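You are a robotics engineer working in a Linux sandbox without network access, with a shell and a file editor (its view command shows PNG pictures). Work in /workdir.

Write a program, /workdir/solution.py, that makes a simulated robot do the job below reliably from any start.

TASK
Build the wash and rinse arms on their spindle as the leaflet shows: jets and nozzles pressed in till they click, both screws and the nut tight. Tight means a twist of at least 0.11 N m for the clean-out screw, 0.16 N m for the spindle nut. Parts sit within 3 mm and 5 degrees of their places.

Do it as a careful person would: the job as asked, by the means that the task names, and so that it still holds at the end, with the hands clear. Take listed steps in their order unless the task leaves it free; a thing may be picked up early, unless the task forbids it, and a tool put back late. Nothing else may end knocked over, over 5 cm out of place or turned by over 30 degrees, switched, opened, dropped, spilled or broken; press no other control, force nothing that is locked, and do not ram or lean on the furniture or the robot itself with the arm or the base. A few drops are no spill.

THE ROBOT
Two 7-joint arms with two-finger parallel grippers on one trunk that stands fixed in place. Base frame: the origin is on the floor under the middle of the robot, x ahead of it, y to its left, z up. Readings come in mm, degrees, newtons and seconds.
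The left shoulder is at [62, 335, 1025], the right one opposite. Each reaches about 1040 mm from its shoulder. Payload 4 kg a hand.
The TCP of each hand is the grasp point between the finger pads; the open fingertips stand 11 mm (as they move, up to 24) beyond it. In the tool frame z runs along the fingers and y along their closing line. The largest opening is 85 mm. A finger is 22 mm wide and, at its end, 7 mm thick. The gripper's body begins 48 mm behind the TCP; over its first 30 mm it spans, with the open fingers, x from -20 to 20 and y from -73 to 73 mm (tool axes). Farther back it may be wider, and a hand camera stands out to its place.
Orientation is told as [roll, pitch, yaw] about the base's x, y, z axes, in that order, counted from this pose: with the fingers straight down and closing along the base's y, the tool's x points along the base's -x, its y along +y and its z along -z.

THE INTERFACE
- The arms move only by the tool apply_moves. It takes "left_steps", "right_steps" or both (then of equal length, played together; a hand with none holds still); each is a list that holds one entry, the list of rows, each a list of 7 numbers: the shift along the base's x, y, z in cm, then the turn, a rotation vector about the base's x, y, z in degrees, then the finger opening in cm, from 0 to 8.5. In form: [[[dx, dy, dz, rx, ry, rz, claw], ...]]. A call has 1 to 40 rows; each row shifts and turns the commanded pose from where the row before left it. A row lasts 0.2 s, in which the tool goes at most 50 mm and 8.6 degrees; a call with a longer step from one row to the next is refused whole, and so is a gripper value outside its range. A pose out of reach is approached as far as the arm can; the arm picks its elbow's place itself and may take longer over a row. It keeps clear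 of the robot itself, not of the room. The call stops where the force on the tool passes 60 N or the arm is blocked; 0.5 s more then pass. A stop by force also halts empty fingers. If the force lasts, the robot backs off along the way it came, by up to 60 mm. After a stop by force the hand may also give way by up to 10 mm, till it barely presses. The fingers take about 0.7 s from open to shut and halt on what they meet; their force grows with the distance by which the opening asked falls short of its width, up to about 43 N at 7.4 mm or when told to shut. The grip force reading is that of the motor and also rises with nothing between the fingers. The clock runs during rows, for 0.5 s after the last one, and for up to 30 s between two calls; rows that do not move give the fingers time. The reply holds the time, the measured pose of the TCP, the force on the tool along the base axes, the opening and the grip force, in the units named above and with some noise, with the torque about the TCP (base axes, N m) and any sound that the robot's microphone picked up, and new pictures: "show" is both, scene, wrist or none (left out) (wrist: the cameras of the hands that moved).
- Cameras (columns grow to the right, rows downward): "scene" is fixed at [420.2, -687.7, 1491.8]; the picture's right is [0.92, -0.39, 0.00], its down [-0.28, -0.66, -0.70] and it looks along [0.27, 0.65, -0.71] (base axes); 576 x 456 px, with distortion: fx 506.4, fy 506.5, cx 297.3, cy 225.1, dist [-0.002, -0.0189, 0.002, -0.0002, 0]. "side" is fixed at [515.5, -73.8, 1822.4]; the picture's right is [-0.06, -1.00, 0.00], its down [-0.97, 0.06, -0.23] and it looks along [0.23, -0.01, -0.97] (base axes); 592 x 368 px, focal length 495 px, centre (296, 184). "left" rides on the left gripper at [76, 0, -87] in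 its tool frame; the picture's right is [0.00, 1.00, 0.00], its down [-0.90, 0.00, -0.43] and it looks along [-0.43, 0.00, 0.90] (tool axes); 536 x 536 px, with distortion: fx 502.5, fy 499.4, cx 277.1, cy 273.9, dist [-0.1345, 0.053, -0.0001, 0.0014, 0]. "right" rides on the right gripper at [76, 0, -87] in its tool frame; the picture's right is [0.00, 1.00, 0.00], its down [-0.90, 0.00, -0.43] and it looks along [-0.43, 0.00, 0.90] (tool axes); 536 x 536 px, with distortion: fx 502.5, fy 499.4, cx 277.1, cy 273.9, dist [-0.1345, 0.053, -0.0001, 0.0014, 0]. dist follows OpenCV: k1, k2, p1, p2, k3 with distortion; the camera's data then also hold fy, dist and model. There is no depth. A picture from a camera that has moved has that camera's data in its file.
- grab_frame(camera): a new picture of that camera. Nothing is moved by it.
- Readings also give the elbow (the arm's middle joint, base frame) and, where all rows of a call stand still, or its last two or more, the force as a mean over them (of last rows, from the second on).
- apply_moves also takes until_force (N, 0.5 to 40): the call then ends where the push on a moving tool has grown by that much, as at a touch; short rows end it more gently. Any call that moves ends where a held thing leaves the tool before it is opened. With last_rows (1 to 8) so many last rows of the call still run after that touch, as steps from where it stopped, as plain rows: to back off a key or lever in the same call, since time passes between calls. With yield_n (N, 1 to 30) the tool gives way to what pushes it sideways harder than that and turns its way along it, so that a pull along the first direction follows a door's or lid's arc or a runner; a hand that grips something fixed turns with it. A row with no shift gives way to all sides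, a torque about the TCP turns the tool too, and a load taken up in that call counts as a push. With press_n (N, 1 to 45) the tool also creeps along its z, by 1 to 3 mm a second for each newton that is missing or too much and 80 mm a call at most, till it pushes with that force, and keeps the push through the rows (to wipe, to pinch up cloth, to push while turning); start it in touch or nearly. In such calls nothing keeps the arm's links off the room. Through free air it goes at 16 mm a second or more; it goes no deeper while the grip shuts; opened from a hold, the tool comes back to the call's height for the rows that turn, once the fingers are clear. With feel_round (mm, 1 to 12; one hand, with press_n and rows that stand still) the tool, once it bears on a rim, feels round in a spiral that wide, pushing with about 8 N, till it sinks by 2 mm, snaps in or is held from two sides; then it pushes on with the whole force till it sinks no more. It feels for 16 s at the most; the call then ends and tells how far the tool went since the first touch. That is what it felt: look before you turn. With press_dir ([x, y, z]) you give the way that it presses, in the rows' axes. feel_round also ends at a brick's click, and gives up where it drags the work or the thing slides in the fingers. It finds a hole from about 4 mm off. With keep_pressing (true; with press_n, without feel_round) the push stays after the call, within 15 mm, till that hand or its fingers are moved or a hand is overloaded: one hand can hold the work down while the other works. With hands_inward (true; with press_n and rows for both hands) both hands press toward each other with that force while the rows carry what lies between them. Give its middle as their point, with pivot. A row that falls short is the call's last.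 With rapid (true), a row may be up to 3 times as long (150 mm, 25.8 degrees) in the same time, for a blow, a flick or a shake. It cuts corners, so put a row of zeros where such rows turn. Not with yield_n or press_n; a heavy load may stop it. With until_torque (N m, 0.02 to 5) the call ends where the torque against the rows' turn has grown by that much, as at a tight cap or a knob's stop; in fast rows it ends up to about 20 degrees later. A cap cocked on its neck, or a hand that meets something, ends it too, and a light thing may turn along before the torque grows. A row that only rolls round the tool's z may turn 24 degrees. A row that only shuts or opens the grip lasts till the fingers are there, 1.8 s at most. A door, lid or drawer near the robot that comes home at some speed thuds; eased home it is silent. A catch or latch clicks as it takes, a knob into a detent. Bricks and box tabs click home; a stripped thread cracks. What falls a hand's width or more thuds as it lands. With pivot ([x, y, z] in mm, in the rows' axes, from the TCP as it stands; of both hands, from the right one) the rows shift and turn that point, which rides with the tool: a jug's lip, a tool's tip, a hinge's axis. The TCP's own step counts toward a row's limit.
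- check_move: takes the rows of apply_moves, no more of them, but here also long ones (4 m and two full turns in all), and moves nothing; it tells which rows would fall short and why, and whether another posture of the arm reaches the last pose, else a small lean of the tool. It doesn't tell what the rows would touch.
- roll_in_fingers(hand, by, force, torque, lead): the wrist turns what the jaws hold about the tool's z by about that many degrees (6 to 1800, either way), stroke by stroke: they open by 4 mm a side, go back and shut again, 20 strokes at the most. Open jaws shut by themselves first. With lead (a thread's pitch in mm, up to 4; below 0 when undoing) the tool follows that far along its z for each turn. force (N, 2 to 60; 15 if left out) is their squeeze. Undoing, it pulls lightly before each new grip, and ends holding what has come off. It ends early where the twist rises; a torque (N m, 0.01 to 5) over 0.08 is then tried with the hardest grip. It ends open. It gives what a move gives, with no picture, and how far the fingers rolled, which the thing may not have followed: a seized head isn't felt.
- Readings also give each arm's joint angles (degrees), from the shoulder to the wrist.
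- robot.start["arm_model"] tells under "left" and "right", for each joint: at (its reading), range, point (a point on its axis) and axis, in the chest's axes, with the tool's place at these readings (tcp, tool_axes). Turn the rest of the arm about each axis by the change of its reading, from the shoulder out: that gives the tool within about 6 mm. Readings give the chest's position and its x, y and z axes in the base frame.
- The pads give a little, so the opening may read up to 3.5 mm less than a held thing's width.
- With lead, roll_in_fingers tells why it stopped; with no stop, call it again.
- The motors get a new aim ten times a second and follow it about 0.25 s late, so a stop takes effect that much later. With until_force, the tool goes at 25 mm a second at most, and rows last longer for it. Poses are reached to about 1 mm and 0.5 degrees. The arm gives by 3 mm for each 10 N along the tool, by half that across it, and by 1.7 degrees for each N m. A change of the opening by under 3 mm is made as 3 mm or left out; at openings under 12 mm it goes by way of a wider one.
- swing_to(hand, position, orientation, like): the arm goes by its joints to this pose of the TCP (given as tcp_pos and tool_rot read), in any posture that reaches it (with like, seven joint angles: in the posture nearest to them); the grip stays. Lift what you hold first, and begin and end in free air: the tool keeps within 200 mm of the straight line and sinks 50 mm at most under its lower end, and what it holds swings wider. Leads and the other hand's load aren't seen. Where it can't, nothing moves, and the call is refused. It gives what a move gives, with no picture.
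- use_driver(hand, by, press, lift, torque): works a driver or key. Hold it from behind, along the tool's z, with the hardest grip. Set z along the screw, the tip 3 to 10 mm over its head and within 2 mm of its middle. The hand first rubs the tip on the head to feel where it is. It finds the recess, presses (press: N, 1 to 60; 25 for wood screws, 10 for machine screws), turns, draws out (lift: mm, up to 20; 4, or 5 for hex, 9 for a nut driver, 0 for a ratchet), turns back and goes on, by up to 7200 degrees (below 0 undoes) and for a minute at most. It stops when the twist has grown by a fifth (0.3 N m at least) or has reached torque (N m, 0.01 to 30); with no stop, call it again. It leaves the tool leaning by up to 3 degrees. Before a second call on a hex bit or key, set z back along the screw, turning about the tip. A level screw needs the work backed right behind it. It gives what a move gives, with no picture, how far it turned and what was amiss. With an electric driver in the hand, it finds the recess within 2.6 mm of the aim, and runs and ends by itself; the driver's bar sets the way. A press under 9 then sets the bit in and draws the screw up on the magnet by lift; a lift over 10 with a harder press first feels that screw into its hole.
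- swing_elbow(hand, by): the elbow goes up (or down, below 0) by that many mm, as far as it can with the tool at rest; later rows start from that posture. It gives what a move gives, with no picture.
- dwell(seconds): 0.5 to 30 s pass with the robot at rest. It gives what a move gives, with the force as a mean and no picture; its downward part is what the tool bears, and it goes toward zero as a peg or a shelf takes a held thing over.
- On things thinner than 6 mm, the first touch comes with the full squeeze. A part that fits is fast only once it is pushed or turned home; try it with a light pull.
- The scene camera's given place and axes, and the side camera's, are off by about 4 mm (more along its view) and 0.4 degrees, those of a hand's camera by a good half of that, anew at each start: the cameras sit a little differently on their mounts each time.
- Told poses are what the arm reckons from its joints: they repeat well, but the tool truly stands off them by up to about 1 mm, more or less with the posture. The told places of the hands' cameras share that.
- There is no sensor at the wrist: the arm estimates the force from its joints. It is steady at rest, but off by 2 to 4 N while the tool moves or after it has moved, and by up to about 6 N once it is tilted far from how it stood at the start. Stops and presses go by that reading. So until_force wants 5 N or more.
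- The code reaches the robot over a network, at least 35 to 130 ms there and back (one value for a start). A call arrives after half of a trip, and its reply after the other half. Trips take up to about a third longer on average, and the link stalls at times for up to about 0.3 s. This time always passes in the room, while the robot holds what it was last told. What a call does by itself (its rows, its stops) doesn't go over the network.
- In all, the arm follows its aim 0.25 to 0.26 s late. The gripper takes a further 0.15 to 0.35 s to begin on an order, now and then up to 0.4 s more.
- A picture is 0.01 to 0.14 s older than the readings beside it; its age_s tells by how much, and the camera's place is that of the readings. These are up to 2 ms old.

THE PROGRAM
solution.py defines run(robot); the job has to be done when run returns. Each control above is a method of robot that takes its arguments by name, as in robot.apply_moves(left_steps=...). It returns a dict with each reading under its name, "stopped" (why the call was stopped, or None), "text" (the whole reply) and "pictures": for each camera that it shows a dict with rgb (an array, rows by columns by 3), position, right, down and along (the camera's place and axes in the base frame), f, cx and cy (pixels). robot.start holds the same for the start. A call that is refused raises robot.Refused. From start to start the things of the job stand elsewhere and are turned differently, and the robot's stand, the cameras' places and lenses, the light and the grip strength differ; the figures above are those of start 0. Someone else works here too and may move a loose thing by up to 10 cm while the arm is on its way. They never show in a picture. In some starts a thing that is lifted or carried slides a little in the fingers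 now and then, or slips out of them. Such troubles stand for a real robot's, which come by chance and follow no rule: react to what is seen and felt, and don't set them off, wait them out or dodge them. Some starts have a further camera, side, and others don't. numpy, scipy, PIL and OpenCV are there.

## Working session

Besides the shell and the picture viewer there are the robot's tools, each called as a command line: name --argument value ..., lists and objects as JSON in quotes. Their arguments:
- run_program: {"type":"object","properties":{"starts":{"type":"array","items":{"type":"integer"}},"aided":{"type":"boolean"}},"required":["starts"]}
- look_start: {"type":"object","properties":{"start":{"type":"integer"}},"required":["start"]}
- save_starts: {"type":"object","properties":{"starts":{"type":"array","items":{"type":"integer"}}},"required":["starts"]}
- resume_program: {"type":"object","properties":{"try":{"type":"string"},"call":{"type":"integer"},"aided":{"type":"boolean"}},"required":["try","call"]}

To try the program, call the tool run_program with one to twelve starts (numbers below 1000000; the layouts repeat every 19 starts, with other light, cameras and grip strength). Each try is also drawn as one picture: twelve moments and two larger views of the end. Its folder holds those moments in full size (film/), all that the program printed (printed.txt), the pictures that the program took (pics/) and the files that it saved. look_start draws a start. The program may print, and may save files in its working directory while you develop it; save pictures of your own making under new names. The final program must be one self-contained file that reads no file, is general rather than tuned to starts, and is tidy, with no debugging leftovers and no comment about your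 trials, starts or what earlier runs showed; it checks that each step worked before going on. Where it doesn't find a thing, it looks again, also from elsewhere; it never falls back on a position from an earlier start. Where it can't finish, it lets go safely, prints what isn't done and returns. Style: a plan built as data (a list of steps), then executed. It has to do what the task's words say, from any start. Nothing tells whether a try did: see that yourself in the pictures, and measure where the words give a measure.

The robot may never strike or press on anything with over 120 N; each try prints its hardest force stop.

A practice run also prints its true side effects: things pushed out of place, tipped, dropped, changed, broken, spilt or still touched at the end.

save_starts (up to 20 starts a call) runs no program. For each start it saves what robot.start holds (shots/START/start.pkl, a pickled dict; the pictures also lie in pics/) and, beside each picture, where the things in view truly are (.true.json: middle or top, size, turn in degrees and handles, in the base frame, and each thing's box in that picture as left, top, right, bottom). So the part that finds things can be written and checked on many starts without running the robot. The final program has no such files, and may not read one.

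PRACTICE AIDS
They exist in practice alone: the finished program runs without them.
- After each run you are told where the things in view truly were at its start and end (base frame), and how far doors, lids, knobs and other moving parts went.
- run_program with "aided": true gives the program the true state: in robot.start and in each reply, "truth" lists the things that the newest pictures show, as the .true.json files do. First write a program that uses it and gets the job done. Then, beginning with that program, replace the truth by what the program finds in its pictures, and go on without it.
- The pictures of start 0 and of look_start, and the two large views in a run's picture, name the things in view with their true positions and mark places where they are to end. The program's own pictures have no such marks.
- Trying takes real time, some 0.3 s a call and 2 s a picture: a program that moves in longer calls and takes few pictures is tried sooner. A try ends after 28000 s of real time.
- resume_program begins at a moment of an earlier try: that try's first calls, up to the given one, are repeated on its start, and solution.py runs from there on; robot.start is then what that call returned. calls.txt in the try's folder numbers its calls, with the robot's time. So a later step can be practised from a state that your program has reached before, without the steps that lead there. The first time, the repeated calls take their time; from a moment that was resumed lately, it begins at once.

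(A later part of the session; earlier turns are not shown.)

```bash
cd /workdir; for r in runs/024_*; do echo $r; grep -n "TROUBLE\|left the\|heard: [^s]\|slid" $r/log.txt | cut -c1-260 | head -12; done
```

```text
runs/024_start100
15:=== 2 slide the thrust washer down the spindle call 12 t=22.9
46:=== 4 slide the bearing bush down the spindle call 33 t=54.3
76:=== 6 slide the wash arm down the spindle call 53 t=81.7
85: 61 l 6  [817.0, 215.7, 831.4] [0.0, 35.1, 108.9] F[1.2, -0.7, -1.8] Tz-0.21 w33.2 t96.3/102  STOP e held thing left the tool; the commanded pose is 
86:TROUBLE the left hand did not get through (stopped in row 6 (left hand): the held thing left the tool; the commanded pose is now the measured one)
88:TROUBLE the wash arm is not in the fingers
476:=== 24 slide the arm spacer down the spindle call 307 t=637.3
504:=== 26 slide the rinse arm down the spindle call 325 t=661.9
516: 335 l 14  [738.7, 161.9, 990.2] [0.0, 34.9, 110.0] F[0.5, -1.7, -0.8] Tz0.1 w0.0 t678.3/923 heard: thud STOP e held thing left the tool; the commanded pose is 
517:TROUBLE the left hand did not get through (stopped in row 7 (left hand): the held thing left the tool; the commanded pose is now the measured one)
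519:TROUBLE the rinse arm is not in the fingers
791:=== 39 slide the top washer down the spindle call 513 t=931.7
runs/024_start101
15:=== 2 slide the thrust washer down the spindle call 12 t=23.3
48:=== 4 slide the bearing bush down the spindle call 33 t=55.3
75:=== 6 slide the wash arm down the spindle call 50 t=81.3
474:=== 24 slide the arm spacer down the spindle call 305 t=645.2
503:=== 26 slide the rinse arm down the spindle call 324 t=672.0
792:TROUBLE the wash arm is not to be seen on the spindle
793:=== 39 slide the top washer down the spindle call 522 t=938.7
949:TROUBLE the wash arm is not to be seen on the spindle
1078:TROUBLE the arms do not line up
1207:TROUBLE the arms do not line up
runs/024_start102
15:=== 2 slide the thrust washer down the spindle call 12 t=23.5
47:=== 4 slide the bearing bush down the spindle call 32 t=55.0
75:=== 6 slide the wash arm down the spindle call 50 t=83.0
474:=== 24 slide the arm spacer down the spindle call 305 t=636.5
502:=== 26 slide the rinse arm down the spindle call 323 t=662.0
780: 519 r 1  [756.3, -117.2, 896.1] [0.1, 10.2, -162.5] F[-4.5, -4.9, 9.8] Tz0.04 w0.0 t917.2/1668 heard: thud 
792:TROUBLE the rinse nozzle does not click
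811:TROUBLE the rinse nozzle does not click
830:TROUBLE the rinse nozzle does not click
runs/024_start103
15:=== 2 slide the thrust washer down the spindle call 12 t=22.5
44:=== 4 slide the bearing bush down the spindle call 31 t=51.7
75:=== 6 slide the wash arm down the spindle call 52 t=80.1
285:TROUBLE the wash jet does not enter its hole
435:TROUBLE the wash jet does not enter its hole
452:TROUBLE the wash jet does not enter its hole
503:TROUBLE the wash jet does not enter its hole
520:TROUBLE the wash jet does not enter its hole
549:=== 24 slide the arm spacer down the spindle call 347 t=676.0
577:=== 26 slide the rinse arm down the spindle call 365 t=700.9
936:=== 39 slide the top washer down the spindle call 613 t=1021.6
runs/024_start104
15:=== 2 slide the thrust washer down the spindle call 12 t=22.2
43:=== 4 slide the bearing bush down the spindle call 30 t=50.6
52: 38 l 6  [607.9, 280.4, 832.4] [-0.1, 34.9, -180.0] F[-1.5, 1.3, 0.1] Tz0.06 w0.0 t60.8/64  STOP e held thing left the tool; the commanded pose is 
53:TROUBLE the left hand did not get through (stopped in row 6 (left hand): the held thing left the tool; the commanded pose is now the measured one)
55:TROUBLE the bearing bush is not in the fingers
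84:=== 6 slide the wash arm down the spindle call 59 t=91.3
293:TROUBLE the wash jet does not enter its hole
518:=== 24 slide the arm spacer down the spindle call 340 t=666.7
549:=== 26 slide the rinse arm down the spindle call 361 t=694.6
792:TROUBLE the rinse nozzle does not click
868:TROUBLE the rinse nozzle does not click
884:TROUBLE the rinse nozzle does not click
runs/024_start105
15:=== 2 slide the thrust washer down the spindle call 12 t=22.4
46:=== 4 slide the bearing bush down the spindle call 33 t=53.1
73:=== 6 slide the wash arm down the spindle call 50 t=78.2
180:TROUBLE the clean-out screw is not where it was seen
186:TROUBLE the clean-out screw is not where it was seen
192:TROUBLE the clean-out screw is not where it was seen
runs/024_start106
15:=== 2 slide the thrust washer down the spindle call 12 t=23.6
43:=== 4 slide the bearing bush down the spindle call 30 t=53.4
72:=== 6 slide the wash arm down the spindle call 49 t=82.3
244:TROUBLE the wash jet does not enter its hole
259:TROUBLE the wash jet does not enter its hole
396: 255 r 12  [787.4, -315.5, 952.5] [0.1, 25.0, -180.0] F[0.1, 1.1, -1.7] Tz-0.05 w0.0 t584.2/804  STOP e held thing left the tool; the commanded pose is 
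397:TROUBLE the right hand did not get through (stopped in row 4 (right hand): the held thing left the tool; the commanded pose is now the measured one)
399:TROUBLE the wash jet is not in the fingers
485: 314 r 1  [681.1, -375.7, 792.7] [0.1, 25.5, 179.8] F[-1.0, 0.6, -0.4] Tz0.05 w0.0 t653.7/895  STOP e held thing left the tool; the commanded pose is 
486:TROUBLE the right hand did not get through (stopped in row 1 (right hand): the held thing left the tool; the commanded pose is now the measured one)
495: 322 r 5  [674.8, -374.5, 820.2] [-0.3, 24.9, 179.8] F[-1.0, 1.0, -0.8] Tz-0.11 w0.0 t665.9/907  STOP e held thing left the tool; the commanded pose is 
496:TROUBLE the right hand did not get through (stopped in row 5 (right hand): the held thing left the tool; the commanded pose is now the measured one)
runs/024_start107
15:=== 2 slide the thrust washer down the spindle call 12 t=23.0
43:=== 4 slide the bearing bush down the spindle call 30 t=50.9
70:=== 6 slide the wash arm down the spindle call 47 t=75.6
357: 231 r 6  [788.9, -314.9, 831.4] [-0.1, 25.0, -179.9] F[-1.9, -1.3, 0.9] Tz0.08 w0.0 t536.5/728  STOP e held thing left the tool; the commanded pose is 
358:TROUBLE the right hand did not get through (stopped in row 6 (right hand): the held thing left the tool; the commanded pose is now the measured one)
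360:TROUBLE the wash jet is not in the fingers
450:TROUBLE no wash jet is to be seen
457:TROUBLE no wash jet is to be seen
464:TROUBLE no wash jet is to be seen
```

```bash
cd /workdir && c(){ sed -n "$2" runs/024_start$1/log.txt | sed 's/  */ /g; s/, /,/g; s/np.float64//g' | cut -c1-190; echo ------; }; c 100 78,100p; c 100 508,532p; c 104 45,66p; c 106 386,402p; c 106 474,500p; c 107 350,362p
```

```text
find wash arm [([815.1,210.0],84,0.47)]
 56 l 14 [814.9,214.3,822.2] [0.0,35.1,109.2] F[2.1,0.2,-0.4] Tz-0.38 w54.5 t90.2/94 
near [818.01 209.98 781. ] 84.0 0.41 1.0
 TRUE wash arm [818.0,209.0,764.0] -96.0 0 [748.0,781.0]
 58 l 1 [816.4,214.9,809.7] [0.1,35.0,109.2] F[0.0,-2.1,-0.3] Tz-0.02 w54.5 t91.3/96 
 59 l 5 {'until_force': 9} [816.3,215.0,792.3] [0.1,35.0,109.2] F[0.4,-1.8,0.8] Tz0.0 w54.5 t92.9/97 
 60 l 1 [816.1,215.3,792.7] [0.1,35.1,108.9] F[1.5,-0.6,-0.8] Tz-0.22 w43.5 t94.8/100 
 61 l 6 [817.0,215.7,831.4] [0.0,35.1,108.9] F[1.2,-0.7,-1.8] Tz-0.21 w33.2 t96.3/102 STOP e held thing left the tool; the commanded pose is 
TROUBLE the left hand did not get through (stopped in row 6 (left hand): the held thing left the tool; the commanded pose is now the measured one)
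 62 l 12 [722.3,-60.0,956.3] [-0.1,35.0,149.0] F[-2.0,-0.4,-1.4] Tz0.19 w0.0 t99.6/105 
TROUBLE the wash arm is not in the fingers
 64 l 10 [590.0,245.3,1050.5] [0.0,34.9,-179.9] F[-2.3,-0.8,-2.4] Tz-0.22 w84.8 t102.3/107 
find wash arm [([814.9,210.2],84,0.46)]
 66 l 14 [814.1,213.7,821.9] [0.2,35.0,109.3] F[-0.4,-2.1,-0.8] Tz0.01 w54.0 t108.1/113 
near [818. 210.01 781. ] 84.3 0.41 1.0
 TRUE wash arm [818.0,209.0,764.0] -96.0 0 [748.0,781.0]
 68 l 1 [815.6,214.1,809.5] [0.2,34.9,109.3] F[1.6,-0.3,-0.1] Tz-0.13 w54.0 t109.1/115 
 69 l 5 {'until_force': 9} [815.8,216.0,792.1] [0.3,34.9,109.4] F[1.1,-1.3,-0.3] Tz-0.1 w54.0 t110.7/116 
 70 l 1 [816.5,215.7,791.8] [-0.1,34.8,109.1] F[1.3,-1.4,-2.0] Tz-0.14 w43.5 t113.3/120 
 71 l 6 [816.0,215.2,838.6] [-0.2,35.1,109.1] F[1.4,-1.4,-3.5] Tz-0.11 w43.5 t115.0/122 
held wash arm shift [0.92 0. 0. ] 0.52 [818.3 208.8 827.8]
 TRUE wash arm [818.0,208.0,811.0] -96.0 0 [794.0,829.0]
 73 l 12 [722.3,-59.0,954.4] [0.2,35.0,149.0] F[-2.1,-1.2,-4.5] Tz-0.03 w43.5 t119.0/127 
------
near [744.5 217.7 772. ] 84.0 0.57 1.0
 TRUE rinse arm [745.0,217.0,760.0] -96.0 0 [748.0,772.0]
 330 l 2 [743.4,224.0,801.8] [-0.2,35.0,98.9] F[0.4,-1.5,1.9] Tz-0.13 w42.4 t671.1/915 
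 331 l 6 {'until_force': 9} [743.4,224.0,781.5] [-0.3,35.0,98.9] F[0.1,-0.6,-0.5] Tz0.13 w42.4 t672.9/916 
 332 l 1 [743.7,224.3,781.7] [0.3,35.1,99.2] F[0.4,-1.5,-2.9] Tz-0.03 w30.8 t674.5/918 
 333 l 6 [743.0,223.6,827.7] [0.3,35.1,99.2] F[0.1,-1.8,-0.2] Tz-0.02 w30.8 t676.3/921 
held rinse arm shift [-0.88 0.55 0. ] 0.39 [744.4 218. 818. ]
 TRUE rinse arm [744.0,218.0,803.0] -96.0 0 [791.0,816.0]
 335 l 14 [738.7,161.9,990.2] [0.0,34.9,110.0] F[0.5,-1.7,-0.8] Tz0.1 w0.0 t678.3/923 heard: thud STOP e held thing left the tool; the commanded pose is 
TROUBLE the left hand did not get through (stopped in row 7 (left hand): the held thing left the tool; the commanded pose is now the measured one)
 336 l 7 [722.9,-60.4,946.3] [-0.1,35.1,149.1] F[-1.2,-2.3,-2.2] Tz0.11 w0.0 t680.5/925 
TROUBLE the rinse arm is not in the fingers
 338 l 11 [590.1,245.5,1050.1] [0.0,35.0,179.8] F[-1.7,-0.1,-2.1] Tz-0.18 w84.8 t683.4/928 
find rinse arm [([742.5,217.0],83,0.58)]
 340 l 15 [742.4,221.4,823.1] [0.0,35.1,97.8] F[0.9,-1.1,1.0] Tz0.08 w42.4 t689.5/934 
near [744.59 217.08 772. ] 82.7 0.57 1.0
 TRUE rinse arm [744.0,217.0,760.0] -97.0 0 [748.0,772.0]
 342 l 2 [744.1,222.6,802.4] [-0.1,35.1,97.8] F[0.3,-0.7,0.0] Tz-0.05 w42.8 t690.7/935 
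 343 l 6 {'until_force': 9} [744.2,222.2,781.8] [0.0,35.0,97.8] F[-0.1,-0.5,0.4] Tz-0.18 w42.4 t692.4/937 
 344 l 1 [744.3,222.2,782.1] [0.0,35.1,97.8] F[0.1,-0.2,0.6] Tz-0.19 w30.8 t694.1/939 
 345 l 6 [743.3,223.4,826.6] [0.0,35.0,97.8] F[1.9,-0.1,-2.5] Tz-0.25 w30.8 t695.9/941 
held rinse arm shift [0.35 0.11 0. ] 0.49 [744.2 218. 816.5]
 TRUE rinse arm [744.0,218.0,804.0] -97.0 0 [792.0,817.0]
 347 l 14 [722.9,-60.8,947.1] [-0.2,34.9,148.8] F[-2.4,-0.6,-0.7] Tz0.0 w30.8 t699.5/946 
held rinse arm shift [-0.67 -0.13 0. ] 0.33 [727. -63.2 937. ]
------
find bearing bush [([615.4,279.9],0,0.71)]
 33 l 7 [609.8,280.7,822.0] [-0.1,34.8,180.0] F[0.1,0.1,0.3] Tz0.21 w34.0 t55.3/57 
near [614.67 281.06 782. ] 0.0 0.62 0.8
 TRUE bearing bush [614.0,281.0,765.0] -73.0 0 [748.0,782.0]
 35 l 1 [608.0,280.7,812.1] [-0.1,34.9,-180.0] F[-0.4,0.4,1.2] Tz0.13 w34.0 t56.1/59 
 36 l 6 {'until_force': 9} [607.7,281.2,787.6] [-0.1,34.9,-180.0] F[-0.8,1.0,0.8] Tz0.19 w34.0 t57.8/60 
 37 l 1 [607.7,281.1,787.5] [-0.1,34.9,-180.0] F[-0.9,1.0,0.8] Tz0.2 w23.2 t59.2/62 
 38 l 6 [607.9,280.4,832.4] [-0.1,34.9,-180.0] F[-1.5,1.3,0.1] Tz0.06 w0.0 t60.8/64 STOP e held thing left the tool; the commanded pose is 
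TROUBLE the left hand did not get through (stopped in row 6 (left hand): the held thing left the tool; the commanded pose is now the measured one)
 39 l 15 [763.9,-72.6,952.0] [0.1,35.2,149.8] F[-0.8,0.8,1.5] Tz0.18 w0.0 t64.4/68 
TROUBLE the bearing bush is not in the fingers
 41 l 11 [589.5,244.8,1050.2] [-0.1,35.0,179.8] F[0.0,2.2,-0.7] Tz0.05 w85.2 t67.3/70 
find bearing bush [([614.8,280.0],0,0.71)]
 43 l 7 [608.8,279.6,823.2] [0.0,34.9,-179.7] F[-1.3,1.2,0.2] Tz0.11 w34.4 t69.4/72 
near [613.69 280.96 782. ] 0.0 0.63 0.8
 TRUE bearing bush [614.0,281.0,765.0] -74.0 0 [748.0,782.0]
 45 l 1 [606.9,280.8,812.6] [0.0,34.9,-179.7] F[-0.2,0.7,0.0] Tz0.15 w34.4 t70.2/73 
 46 l 7 {'until_force': 9} [607.1,281.0,788.4] [0.0,34.9,-179.8] F[-0.3,0.9,0.6] Tz0.25 w34.4 t72.2/75 
 47 l 1 [606.9,280.6,789.3] [0.0,34.9,179.9] F[-0.9,0.4,2.4] Tz0.27 w23.2 t73.3/76 
 48 l 6 [607.1,280.4,834.2] [0.0,34.9,179.9] F[0.3,0.9,-0.7] Tz-0.07 w23.2 t75.1/79 
held bearing bush shift [ 0.4 -0.1 0. ] 0.61 [614.3 280.3 826.9]
 TRUE bearing bush [614.0,280.0,810.0] -74.0 0 [793.0,827.0]
------
find wash jet [([790.3,-315.3],0,0.58),([790.4,-265.3],0,0.57),([790.3,-365.4],0,0.56)]
 248 r 10 [789.9,-314.7,823.8] [-0.1,25.1,-179.8] F[-0.4,-0.7,1.6] Tz-0.06 w26.0 t576.7/795 
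near [ 789.63 -315.41 769. ] 0.0 0.53 1.0
 TRUE wash jet [790.0,-315.0,759.0] -90.0 0 [748.0,769.0]
 250 r 2 [787.8,-315.4,799.8] [-0.2,25.0,179.6] F[-0.5,-0.6,1.1] Tz0.16 w26.0 t578.1/797 
 251 r 4 {'until_force': 9} [787.1,-314.6,786.0] [-0.2,25.0,179.7] F[0.3,-1.0,1.1] Tz0.21 w26.0 t579.5/798 
 252 r 1 [787.9,-315.3,786.8] [-0.2,25.0,179.7] F[-0.7,-0.7,0.0] Tz0.11 w16.1 t581.0/799 
 253 r 6 [787.5,-315.2,831.9] [0.1,25.0,-179.9] F[-0.5,0.3,-0.9] Tz0.02 w16.1 t582.8/801 
held wash jet shift [ 0.56 -0.1 0. ] 0.53 [ 789.8 -315.3 814.1]
 TRUE wash jet [790.0,-315.0,804.0] -90.0 0 [794.0,815.0]
 255 r 12 [787.4,-315.5,952.5] [0.1,25.0,-180.0] F[0.1,1.1,-1.7] Tz-0.05 w0.0 t584.2/804 STOP e held thing left the tool; the commanded pose is 
TROUBLE the right hand did not get through (stopped in row 4 (right hand): the held thing left the tool; the commanded pose is now the measured one)
 256 r 9 [667.9,-139.2,891.8] [-0.2,25.0,-162.5] F[0.5,0.4,0.5] Tz-0.1 w0.0 t586.8/806 
TROUBLE the wash jet is not in the fingers
 258 r 9 [599.6,-344.6,1030.1] [-0.2,35.2,-179.9] F[-0.5,0.6,1.1] Tz-0.15 w85.1 t589.6/809 
find wash jet [([790.2,-265.0],0,0.57),([790.1,-365.1],0,0.55),([678.4,-374.0],0,0.35)]
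 260 r 10 [790.5,-264.8,824.3] [0.1,25.2,-179.9] F[-0.7,-0.6,-0.1] Tz0.12 w25.5 t592.5/812 
------
 TRUE wash jet [673.0,-135.0,824.0] -72.0 0 [813.0,834.0]
 TRUE wash arm [742.0,-118.0,811.0] 14.0 0 [795.0,828.0]
CLICKED True
=== 22 set a wash jet into the wash arm call 307 t=643.8
 308 r 9 [599.9,-344.9,1029.5] [0.1,35.1,-179.6] F[-3.0,0.8,-1.7] Tz-0.05 w85.1 t646.4/887 
find wash jet [([678.3,-374.2],0,0.35)]
 310 r 8 [678.4,-373.9,824.2] [0.1,25.2,-179.7] F[-2.2,0.6,0.0] Tz0.04 w26.0 t649.0/890 
near [ 680.98 -375.74 769. ] 0.0 0.23 1.0
 TRUE wash jet [679.0,-378.0,756.0] -14.0 90 [747.0,765.0]
 312 r 2 [678.2,-375.4,799.3] [0.0,25.1,-179.7] F[-0.4,-0.4,0.1] Tz0.06 w26.0 t650.3/891 
 313 r 4 {'until_force': 9} [679.4,-375.7,786.2] [0.0,25.1,179.7] F[-1.0,0.0,-0.7] Tz0.09 w26.0 t651.8/892 
 314 r 1 [681.1,-375.7,792.7] [0.1,25.5,179.8] F[-1.0,0.6,-0.4] Tz0.05 w0.0 t653.7/895 STOP e held thing left the tool; the commanded pose is 
TROUBLE the right hand did not get through (stopped in row 1 (right hand): the held thing left the tool; the commanded pose is now the measured one)
 315 r 9 [600.8,-345.6,1030.2] [-0.1,35.0,179.8] F[0.2,-0.1,-0.7] Tz-0.11 w85.1 t656.1/897 
find wash jet [([676.5,-376.4],0,0.39)]
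 317 r 8 [676.9,-375.8,823.7] [-0.2,25.0,-179.9] F[-1.4,0.2,-0.9] Tz0.1 w26.0 t658.6/899 
near [ 677.13 -377.21 769. ] 0.0 0.27 0.7
 TRUE wash jet [679.0,-373.0,760.0] 48.0 134 [745.0,774.0]
 319 r 2 [675.3,-378.5,799.5] [-0.2,25.0,-180.0] F[0.2,-1.0,1.4] Tz0.09 w26.0 t660.6/901 
 320 r 4 {'until_force': 9} [675.6,-377.4,787.3] [0.3,25.1,-179.7] F[-0.9,-1.2,1.0] Tz0.23 w26.0 t662.8/903 
 321 r 1 [676.1,-380.1,791.7] [0.6,25.3,-179.7] F[-2.6,-1.3,6.8] Tz-0.12 w0.0 t664.2/905 
 322 r 5 [674.8,-374.5,820.2] [-0.3,24.9,179.8] F[-1.0,1.0,-0.8] Tz-0.11 w0.0 t665.9/907 STOP e held thing left the tool; the commanded pose is 
TROUBLE the right hand did not get through (stopped in row 5 (right hand): the held thing left the tool; the commanded pose is now the measured one)
 323 r 14 [613.2,-151.3,896.3] [0.2,25.1,-162.2] F[-0.4,0.7,1.0] Tz-0.05 w0.0 t669.3/911 
TROUBLE the wash jet is not in the fingers
 325 r 1 [613.3,-152.1,897.1] [0.2,25.1,-162.2] F[-0.4,0.9,0.5] Tz-0.1 w9.9 t670.8/912 
 326 r 3 [613.4,-151.7,927.3] [0.2,25.1,-162.2] F[-0.7,0.7,-0.7] Tz-0.07 w9.9 t672.2/913 
------
find wash jet [([789.9,-314.2],0,0.52),([790.2,-364.1],0,0.51),([789.6,-264.2],0,0.5)]
 226 r 10 [789.8,-313.9,823.5] [-0.1,25.0,179.7] F[0.0,-0.9,1.4] Tz0.16 w25.7 t530.7/721 
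near [ 790.05 -314.66 769. ] 0.0 0.51 1.0
 TRUE wash jet [790.0,-315.0,759.0] -90.0 0 [748.0,769.0]
 228 r 2 [788.1,-314.5,799.1] [-0.2,25.0,-179.9] F[-0.4,-1.0,2.3] Tz0.17 w25.7 t531.8/723 
 229 r 4 {'until_force': 9} [787.7,-315.0,786.2] [-0.1,25.0,-179.9] F[0.8,-2.2,0.4] Tz0.29 w25.7 t533.1/724 
 230 r 1 [788.5,-315.7,786.2] [-0.1,25.0,-179.9] F[-0.3,-1.6,0.6] Tz0.25 w16.1 t534.5/725 
 231 r 6 [788.9,-314.9,831.4] [-0.1,25.0,-179.9] F[-1.9,-1.3,0.9] Tz0.08 w0.0 t536.5/728 STOP e held thing left the tool; the commanded pose is 
TROUBLE the right hand did not get through (stopped in row 6 (right hand): the held thing left the tool; the commanded pose is now the measured one)
 232 r 13 [646.0,-86.6,892.1] [0.0,25.0,-156.6] F[0.2,0.5,2.0] Tz0.08 w0.0 t539.7/731 
TROUBLE the wash jet is not in the fingers
 234 r 10 [599.4,-345.4,1030.1] [-0.3,35.2,-180.0] F[-0.2,0.6,0.1] Tz-0.01 w85.2 t542.3/734 
find wash jet [([790.4,-364.3],0,0.51),([789.4,-264.8],0,0.5)]
------
```

```bash
cd /workdir && ls && wc -l src/*.py && cat src/motion.py
```

```text
build.py
dev.py
geo.py
lg.py
lib0.py
lib1.py
mont.py
pics
rect.py
runs
shots
solution.py
src
start0
summ.py
t1.py
t10.py
t2.py
t20.py
t21.py
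t3.py
t4.py
t5.py
t6.py
t7.py
t8.py
t9.py
v
vt.py
x.py
y.py
   58 src/dbg.py
   21 src/e1.py
   41 src/e2.py
  572 src/job.py
  186 src/motion.py
  108 src/motion_v0.py
   63 src/parts.py
   35 src/t11.py
   21 src/t12.py
  163 src/vision.py
 1268 total
import contextlib

import cv2
import numpy as np
from scipy.spatial.transform import Rotation

UP = np.array([0.0, 0.0, 1.0])
FINGERS_DOWN = np.diag([-1.0, 1.0, -1.0])
EASY_POSTURE = [0, 30, 0, 90, 0, 30, 0]
WRIST = 309.5          # from the TCP back to the wrist
LONGEST_SPAN = 720     # from the shoulder to the wrist
CAMERA = np.array([76.0, 0, -87])
ATTEMPTS = 3
CRUISE = 990           # with the TCP this high, hand and load clear the spindle


class Trouble(Exception):
    """A step did not work out, and may be tried again."""


class Moved(Trouble):
    """The stand, or something on it, is not where it was last seen."""


class Failure(Exception):
    """A step did not work out, and another attempt would not help."""


# ---------------------------------------------------------------- geometry

def heading(angle):
    """The level unit vector at this angle (degrees) from the base's x."""
    return np.array([np.cos(np.radians(angle)), np.sin(np.radians(angle)), 0.0])


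def bearing(vector):
    return float(np.degrees(np.arctan2(vector[1], vector[0])))


def wrap(angle, period=360.0):
    return (angle + period / 2) % period - period / 2


def at_height(point, z):
    return np.array([point[0], point[1], z], float)


def gap(a, b):
    """The level distance of two points."""
    return float(np.hypot(a[0] - b[0], a[1] - b[1]))


def lean(azimuth, tilt):
    """Tool axes with the fingers pointing down and, by tilt, toward azimuth; the camera rides on that side."""
    sin, cos = np.sin(np.radians(tilt)), np.cos(np.radians(tilt))
    x = heading(azimuth) * cos + UP * sin
    z = heading(azimuth) * sin - UP * cos
    return np.column_stack([x, np.cross(z, x), z])


def finger_end(width):
    """How far the fingertips stand beyond the TCP at this opening."""
    return float(np.interp(width, [0, 15, 24, 30, 44, 60, 72, 85], [24.3, 24.7, 24.5, 24.0, 22.4, 19.1, 15.8, 11.1]))


def toe(rot, width):
    """From the TCP to the lowest place between the fingertips, in the base's axes."""
    return rot @ np.array([-11.0 if rot[2, 0] > 0.05 else 0.0, 0.0, finger_end(width)])


# ---------------------------------------------------------------- the hands

class Hand:
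    """One arm: moves through waypoints, keeps track of the commanded pose and of what it holds."""

    def __init__(self, robot, side):
        self.robot, self.side = robot, side
        self.shoulder = np.array(robot.start['chest position']) + [62, 335 if side == 'left' else -335, 0]
        self.clicked = False
        self.read(robot.start)
        self.aim, self.aim_rot = self.pos, self.rot
        self.opening = self.width
        self.camera_shift = np.zeros(3)
        self.part, self.hold, self.origin = None, np.zeros(3), None

    def read(self, reply):
        self.reply = reply
        self.pos = np.array(reply[self.side + '_tcp_pos'], float)
        turn = Rotation.from_euler('xyz', reply[self.side + '_tool_rot'], degrees=True)
        self.rot = turn.as_matrix() @ FINGERS_DOWN
        self.force = np.array(reply[self.side + '_ft_force'], float)
        self.width = reply[self.side + '_grip_width']
        self.stopped = reply.get('stopped')
        self.short = 'out of reach' in reply['text']
        self.listen(reply)

    def listen(self, reply):
        self.clicked |= any('snap' in line or 'click' in line for line in reply['text'].splitlines() if 'heard' in line)

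    def call(self, control, **arguments):
        """Use one of the robot's own routines; it leaves the commanded pose where the tool is."""
        self.read(getattr(self.robot, control)(hand=self.side, **arguments))
        self.aim, self.aim_rot = self.pos, self.rot

    def swing(self, pos, rot):
        angles = Rotation.from_matrix(rot @ FINGERS_DOWN).as_euler('xyz', degrees=True)
        self.call('swing_to', position=pos.tolist(), orientation=angles.tolist(), like=EASY_POSTURE)

    def play(self, rows, **options):
        claw = float(np.clip(self.opening, 0, 85)) / 10
        steps = [[*(float(v) / 10 for v in row[:3]), *(float(v) for v in row[3:]), claw] for row in rows]
        self.read(self.robot.apply_moves(**{self.side + '_steps': [steps]}, **options))

    def move(self, *legs, opening=None, **options):
        """Go through legs of (TCP place, tool axes or None, mm a row). True if it came to the end."""
        if opening is not None:
            self.opening = opening
        rows, pos, rot = [], self.aim, self.aim_rot
        for goal, goal_rot, step in legs:
            goal_rot = rot if goal_rot is None else goal_rot
            shift, turn = goal - pos, Rotation.from_matrix(goal_rot @ rot.T).as_rotvec(degrees=True)
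            count = int(max(1, np.ceil(np.linalg.norm(shift) / step), np.ceil(np.linalg.norm(turn) / 8.4)))
            rows += [np.concatenate([shift, turn]) / count] * count
            pos, rot = goal, goal_rot
        rows = rows or [np.zeros(6)]
        while rows:
            batch, rows = rows[:40], rows[40:]
            self.play(batch, **options)
            if self.stopped or self.short:
                self.aim, self.aim_rot = self.pos, self.rot
                return False
        miss = self.pos - pos
        twist = Rotation.from_matrix(self.rot @ rot.T).as_rotvec()
        trust = 0.3 if np.linalg.norm(miss) < 2.5 else 1.0
        if np.abs(self.force).max() > 7:
            trust = 0.0
        self.aim, self.aim_rot = pos + trust * miss, Rotation.from_rotvec(trust * twist).as_matrix() @ rot
        return True

    def go(self, *legs, opening=None):
        """The same through free air, where a stop is a trouble."""
        if not self.move(*legs, opening=opening):
            raise Trouble(f'the {self.side} hand did not get through ({self.stopped or "out of reach"})')

    def span(self, pos, rot):
        """The distance from the shoulder to the wrist in this pose."""
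        return float(np.linalg.norm(pos - rot[:, 2] * WRIST - self.shoulder))

    def within_reach(self, pos, rot):
        """This place, drawn in toward the shoulder as far as need be."""
        while self.span(pos, rot) > LONGEST_SPAN:
            pos = pos - 4 * heading(bearing(pos - rot[:, 2] * WRIST - self.shoulder))
        return pos

    def travel(self, pos, rot, opening=None):
        """Go up, across above everything on the table, and down."""
        legs = []
        if gap(self.aim, pos) > 60:
            if self.aim[2] < CRUISE:
                legs.append((self.within_reach(at_height(self.aim, CRUISE), self.aim_rot), None, 40))
            legs.append((self.within_reach(at_height(pos, max(pos[2], CRUISE)), rot), rot, 45))
        self.go(*legs, (pos, rot, 35), opening=opening)

    def settle(self, pos, rot, tolerance):
        """Go to a pose and mend what is left of the miss."""
        self.go((pos, rot, 6))
        for _ in range(3):
            if gap(self.pos, pos) <= tolerance:
                break
            self.aim = self.aim + 0.5 * (self.pos - self.aim)
            self.go((pos, rot, 6))

    def look(self):
        reply = self.robot.grab_frame(camera=self.side)
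        self.listen(reply)
        return View(reply['pictures'][self.side], self)

    def held_top(self):
        """Where the middle of the held part's top is."""
        return self.pos + self.rot @ self.hold

    def carrying(self, top, rot=None):
        """The TCP's place that has the held part's top there."""
        return top - (self.aim_rot if rot is None else rot) @ self.hold
```

```bash
cd /workdir && cat src/vision.py src/parts.py
```

```text
# ---------------------------------------------------------------- seeing

# Hue and its spread, least and most saturation, darkest and lightest value (the table's is 1).
TINTS = {'red': (0, 22, 0.4, 1, 0.1, 9), 'brass': (38, 25, 0.22, 1, 0.1, 9), 'green': (135, 40, 0.15, 1, 0.1, 9),
         'blue': (214, 20, 0.18, 1, 0.1, 9), 'black': (0, 180, 0, 0.24, 0, 0.75), 'pale': (0, 180, 0, 0.2, 0.55, 9),
         'purple': (270, 28, 0.18, 1, 0.1, 9)}


def circle(diameter, z=0.0, x=0.0, count=32):
    """Edge marks of a level circle: rows of a point and the direction across the edge."""
    angles = np.linspace(0, 2 * np.pi, count, endpoint=False)
    across = np.column_stack([np.cos(angles), np.sin(angles), 0 * angles])
    return np.hstack([across * diameter / 2 + [x, 0, z], across])


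def line(start, end, across, count):
    """Edge marks of a straight edge."""
    return np.hstack([np.linspace(start, end, count), np.tile(across, (count, 1))])


def turned(marks, rot):
    return np.hstack([marks[:, :3] @ rot.T, marks[:, 3:] @ rot.T])


def spin(angle):
    return Rotation.from_euler('z', angle, degrees=True).as_matrix()


class View:
    """A picture of a hand's camera, with the hand's pose at that moment."""

    def __init__(self, picture, hand):
        self.rgb = picture['rgb'].astype(np.float32)
        self.tcp, self.rot, self.width = hand.pos, hand.rot, hand.width
        self.load = (hand.held_top(), hand.part.diameter / 2) if hand.part else None
        self.eye = np.array(picture['position'], float) + hand.rot @ hand.camera_shift
        self.axes = np.array([picture['right'], picture['down'], picture['along']], float)
        self.lens = np.array([[picture['f'], 0, picture['cx']], [0, picture.get('fy', picture['f']), picture['cy']], [0, 0, 1]])
        self.dist = np.array(picture.get('dist', [0] * 5), float)
        self.tones = np.log(self.rgb + 25)

    def project(self, points):
        local = (points - self.eye).astype(np.float32) @ self.axes.T.astype(np.float32)
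        depth = np.maximum(local[..., 2], 1)
        x, y = np.clip(local[..., 0] / depth, -1, 1), np.clip(local[..., 1] / depth, -1, 1)
        k1, k2, p1, p2, k3 = (float(k) for k in self.dist)
        square = x * x + y * y
        gain = 1 + square * (k1 + square * (k2 + square * k3))
        column = x * gain + 2 * p1 * x * y + p2 * (square + 2 * x * x)
        row = y * gain + 2 * p2 * x * y + p1 * (square + 2 * y * y)
        (fx, _, cx), (_, fy, cy) = self.lens[:2].tolist()
        return column * fx + cx, row * fy + cy

    def on_level(self, pixels, z):
        """Where the rays through these pixels meet the height z."""
        flat = cv2.undistortPoints(np.array(pixels, float).reshape(-1, 1, 2), self.lens, self.dist)[:, 0]
        rays = np.column_stack([flat, np.ones(len(flat))]) @ self.axes
        return self.eye + rays * ((z - self.eye[2]) / rays[:, 2:])

    def sample(self, image, points):
        return cv2.remap(image, *self.project(points), cv2.INTER_LINEAR, borderMode=cv2.BORDER_REPLICATE)

    def in_sight(self, points):
        """Which points lie in the picture, and not behind the fingers or what they hold."""
        column, row = self.project(points)
        seen = (column > 3) & (row > 3) & (column < self.rgb.shape[1] - 4) & (row < self.rgb.shape[0] - 4)
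        eye, local = (self.eye - self.tcp) @ self.rot, (points - self.tcp) @ self.rot
        for x in (12.0, 6.0, 0.0, -6.0, -12.0):
            part = (x - eye[0]) / np.minimum(local[..., 0] - eye[0], -1e-3)
            crossing = eye + part[..., None] * (local - eye)
            behind = finger_end(self.width) + 1 - crossing[..., 2]
            aside = np.abs(crossing[..., 1]) - self.width / 2
            seen &= ~((part < 1.02) & (behind > 0) & (aside > -1.0) & (aside < 9 + behind))
        if self.load:
            top, radius = self.load
            crossing = self.eye + (points - self.eye) * (top[2] - self.eye[2]) / (points[..., 2:] - self.eye[2])
            seen &= (points[..., 2] > top[2] - 8) | (np.linalg.norm(crossing - top, axis=-1) > radius + 1)
        return seen

    def edge_scores(self, marks, places, angle, width):
        """How well the marks, turned by angle and set at each of the places, lie on edges: 0 to 1."""
        marks = turned(marks, spin(angle))
        pixel = np.linalg.norm(places.mean(axis=0) - self.eye) / self.lens[0, 0]
        width = max(width, 0.8 * pixel)
        tones = cv2.GaussianBlur(self.tones, (0, 0), max(0.6, 0.5 * width / pixel))
        scores = []
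        for batch in np.array_split(places, len(places) // 4000 + 1):
            points = batch[:, None] + marks[:, :3]
            step = self.sample(tones, points + width * marks[:, 3:]) - self.sample(tones, points - width * marks[:, 3:])
            contrast = np.sqrt((step ** 2).sum(axis=2))
            scores.append((contrast / (contrast + 0.4)).mean(axis=1))
        return np.concatenate(scores)

    def fit(self, marks, place, angle=0.0, reach=4.0, swing=0.0, rise=0.0, step=0.7, hide=True):
        """Shift and turn the marks till they lie on the picture's edges. Gives the place, the angle and a score."""
        place = np.array(place, float)
        if hide:
            marks = marks[self.in_sight(place + marks[:, :3] @ spin(angle).T)]
        if len(marks) < 12:
            return place, angle, 0.0
        degrees = np.degrees(1 / np.linalg.norm(marks[:, :2], axis=1).max())
        spans = np.array([reach, reach, rise, swing / degrees])
        while True:
            x, y, z, turns = (step * np.arange(-count, count + 1) for count in np.ceil(spans / step))
            places = place + np.stack(np.meshgrid(x, y, z), axis=-1).reshape(-1, 3)
            angles = angle + turns * degrees
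            scores = np.array([self.edge_scores(marks, places, a, step) for a in angles])
            best = np.unravel_index(scores.argmax(), scores.shape)
            place, angle = places[best[1]], angles[best[0]]
            if step < 0.1:
                return place, float(angle), float(scores.max())
            spans, step = np.minimum(spans, 1.2 * step), step * 0.4

    def tinted(self, tint, points):
        """Which of these points show the named colour."""
        hsv = cv2.cvtColor(self.rgb / 255, cv2.COLOR_RGB2HSV)
        greys = self.rgb[(hsv[..., 1] < 0.2) & (hsv[..., 2] > np.median(hsv[..., 2]) * 0.8)]
        white = np.median(greys, axis=0) if len(greys) > 500 else np.full(3, 190, np.float32)
        hue, saturation, value = cv2.split(cv2.cvtColor(self.rgb / white, cv2.COLOR_RGB2HSV))
        middle, spread, least, most, darkest, lightest = TINTS[tint]
        match = (np.abs(wrap(hue - middle)) <= spread) & (saturation >= least) & (saturation <= most)
        match = (match & (value >= darkest) & (value <= lightest)).astype(np.float32)
        flat = points.reshape(-1, points.shape[-2], 3)
        samples = [self.sample(match, batch) for batch in np.array_split(flat, len(flat) // 20000 + 1)]
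        return np.concatenate(samples).reshape(points.shape[:-1]) > 0.5

    def search(self, part, z, on_mat):
        """All the upright parts of this kind whose tops are at height z, as (place, angle, score), best first."""
        offsets = np.arange(-230, 231, 1.5)
        places = self.on_level([self.lens[:2, 2]], z)[0] + np.stack(np.meshgrid(offsets, offsets, [0.0]), axis=-1).reshape(-1, 3)
        places = places[self.in_sight(places)]
        if len(places):
            places = places[self.tinted(part.tint, places[:, None] + part.face).mean(axis=1) >= part.share]
        if len(places) and on_mat:
            border = circle(part.diameter + 18, MAT - z, count=16)[:, :3]
            places = places[self.tinted('purple', places[:, None] + border).mean(axis=1) >= 0.3]
        if not len(places):
            return []
        scores, found = self.edge_scores(part.rims, places, 0, 1.2), []
        for _ in range(12):
            place = places[scores.argmax()]
            if scores.max() < 0.15:
                break
            scores[np.linalg.norm(places - place, axis=1) < 24] = 0
            if part.outline is None:
                found.append(self.fit(part.rims, place, reach=1.5))
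            elif len(found) < 4:
                place, angle, _ = self.fit(part.marks, place, reach=1.5, swing=90, step=1.5)
                found.append(self.fit(part.marks, place, angle, reach=1.5, swing=1))
        return sorted((item for item in found if item[2] >= part.clear), key=lambda item: -item[2])


def pad_marks(width):
    """The outlines of both finger pads, in the tool's axes."""
    end, marks = finger_end(width), []
    for side in (-1, 1):
        face, back = side * width / 2, side * (width / 2 + 1.4)
        marks += [line([-7, face, end], [7, face, end], [0, 1, 0], 14),
                  line([-10.7, face, end - 4], [-10.7, face, end - 16], [0, 1, 0], 10),
                  line([11, back, end - 4], [11, back, end - 30], [0, 1, 0], 14),
                  line([9.6, face, end - 1.4], [9.6, back, end - 1.4], [0.7, 0, 0.7], 6)]
    return np.vstack(marks)


# ---------------------------------------------------------------- the kit

def bar_marks(length, width, z, hub, holes):
    """Edge marks of an arm's bar along x, with its holes given as (radius, diameter)."""
    marks = []
    for end in (-1, 1):
        marks += [line([end * (hub / 2 + 6), side * width / 2, z], [end * (length / 2 - 3), side * width / 2, z], [0, 1, 0], 16)
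                  for side in (-1, 1)]
        marks += [line([end * length / 2, -width / 3, z], [end * length / 2, width / 3, z], [1, 0, 0], 4)]
        marks += [circle(diameter, z, end * radius, 8) for radius, diameter in holes]
    return np.vstack(marks)


def plate_marks(length, width, z):
    marks = []
    for side in (-1, 1):
        marks += [line([16 - length / 2, side * width / 2, z], [length / 2 - 16, side * width / 2, z], [0, 1, 0], 30),
                  line([side * length / 2, 16 - width / 2, z], [side * length / 2, width / 2 - 16, z], [1, 0, 0], 22)]
    return np.vstack(marks)


class Part:
    """One kind of part. Depths count down from its top.

    top: the height of its top where it lies ready; seated: the same once it is fitted.
    rims: (diameter, depth) of the round edges that show from above; face: diameters at which its tint shows,
    on at least this share of the points; clear: the least score of a find.
    grip: how deep the fingers take it; tilt: how far the hand leans meanwhile.
    """

    def __init__(self, name, tint, diameter, height, top, seated, rims, face, grip=0.0, tilt=35,
                 share=0.6, clear=0.33, outline=None, **more):
        self.name, self.tint, self.diameter, self.height, self.top, self.seated = name, tint, diameter, height, top, seated
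        self.rims = np.vstack([circle(size, -depth) for size, depth in rims])
        self.face = np.vstack([circle(size, count=10)[:, :3] for size in face])
        self.grip, self.tilt, self.share, self.clear, self.outline = grip, tilt, share, clear, outline
        self.marks = self.rims if outline is None else np.vstack([self.rims, outline])
        self.__dict__.update(more)


MAT = 748
SPINDLE_TIP = 900
TIP_MARKS = np.vstack([circle(8), circle(9.8, -1), circle(13.4, -16), circle(16, -17)])

STAND = Part('spindle stand', 'pale', 52, 46, 786, 786, [(52, 0), (64, 30)], [100], clear=0.27,
             outline=plate_marks(180, 130, -36))
THRUST_WASHER = Part('thrust washer', 'red', 42, 9, 757, 795, [(41.8, 0), (19, 0)], [30], grip=7.5)
BUSH = Part('bearing bush', 'brass', 24, 34, 782, 829, [(23.6, 0.5), (17.6, 1)], [21], grip=20, share=0.3)
SPACER = Part('arm spacer', 'black', 28, 22, 770, 851, [(27.8, 0), (18.8, 0)], [23.5], grip=16)
TOP_WASHER = Part('top washer', 'green', 30, 8, 756, 883, [(29.6, 0), (19, 0)], [24.5], grip=6.5)
NUT = Part('spindle nut', 'pale', 34, 24, 772, 908, [(33.6, 0)], [8, 18, 28], grip=15, share=0.9, pitch=1.5)
WASH_ARM = Part('wash arm', 'pale', 44, 33, 781, 828, [(43.8, 0), (27.4, 0)], [36], grip=13, skew=25, bar=823, breadth=30, dip=0.065,
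                outline=bar_marks(280, 30, -5, 44, [(44, 11), (72, 11), (100, 11), (126, 16)]))
RINSE_ARM = Part('rinse arm', 'pale', 32, 24, 772, 875, [(31.6, 0), (16.6, 1.5)], [26], grip=16, skew=15, bar=872, breadth=18, dip=0.015,
                 outline=bar_marks(250, 18, -3, 32, [(58, 8), (112, 8)]))
SCREW = Part('clean-out screw', 'black', 26, 33, 781, 843, [(24, 0), (26, 1.5)], [8, 18], grip=14, tilt=15, share=0.9, clear=0.2,
             arm=WASH_ARM, free=7, hole=np.vstack([circle(16.5), circle(14.5, -1)]), pitch=2.0)
JET = Part('wash jet', 'blue', 16, 21, 769, 834, [(3.2, 0), (12, 0), (16, 2)], [8, 13], grip=9.5, tilt=25, clear=0.27,
           arm=WASH_ARM, free=9, hole=np.vstack([circle(11.5), circle(9.5, -1)]))
NOZZLE = Part('rinse nozzle', 'brass', 14, 20, 768, 884, [(3.2, 0), (10, 0), (13.8, 3)], [7, 12], grip=10.5, tilt=20, share=0.15,
              arm=RINSE_ARM, free=2, hole=np.vstack([circle(8.5), circle(7.3, -0.6)]))
```

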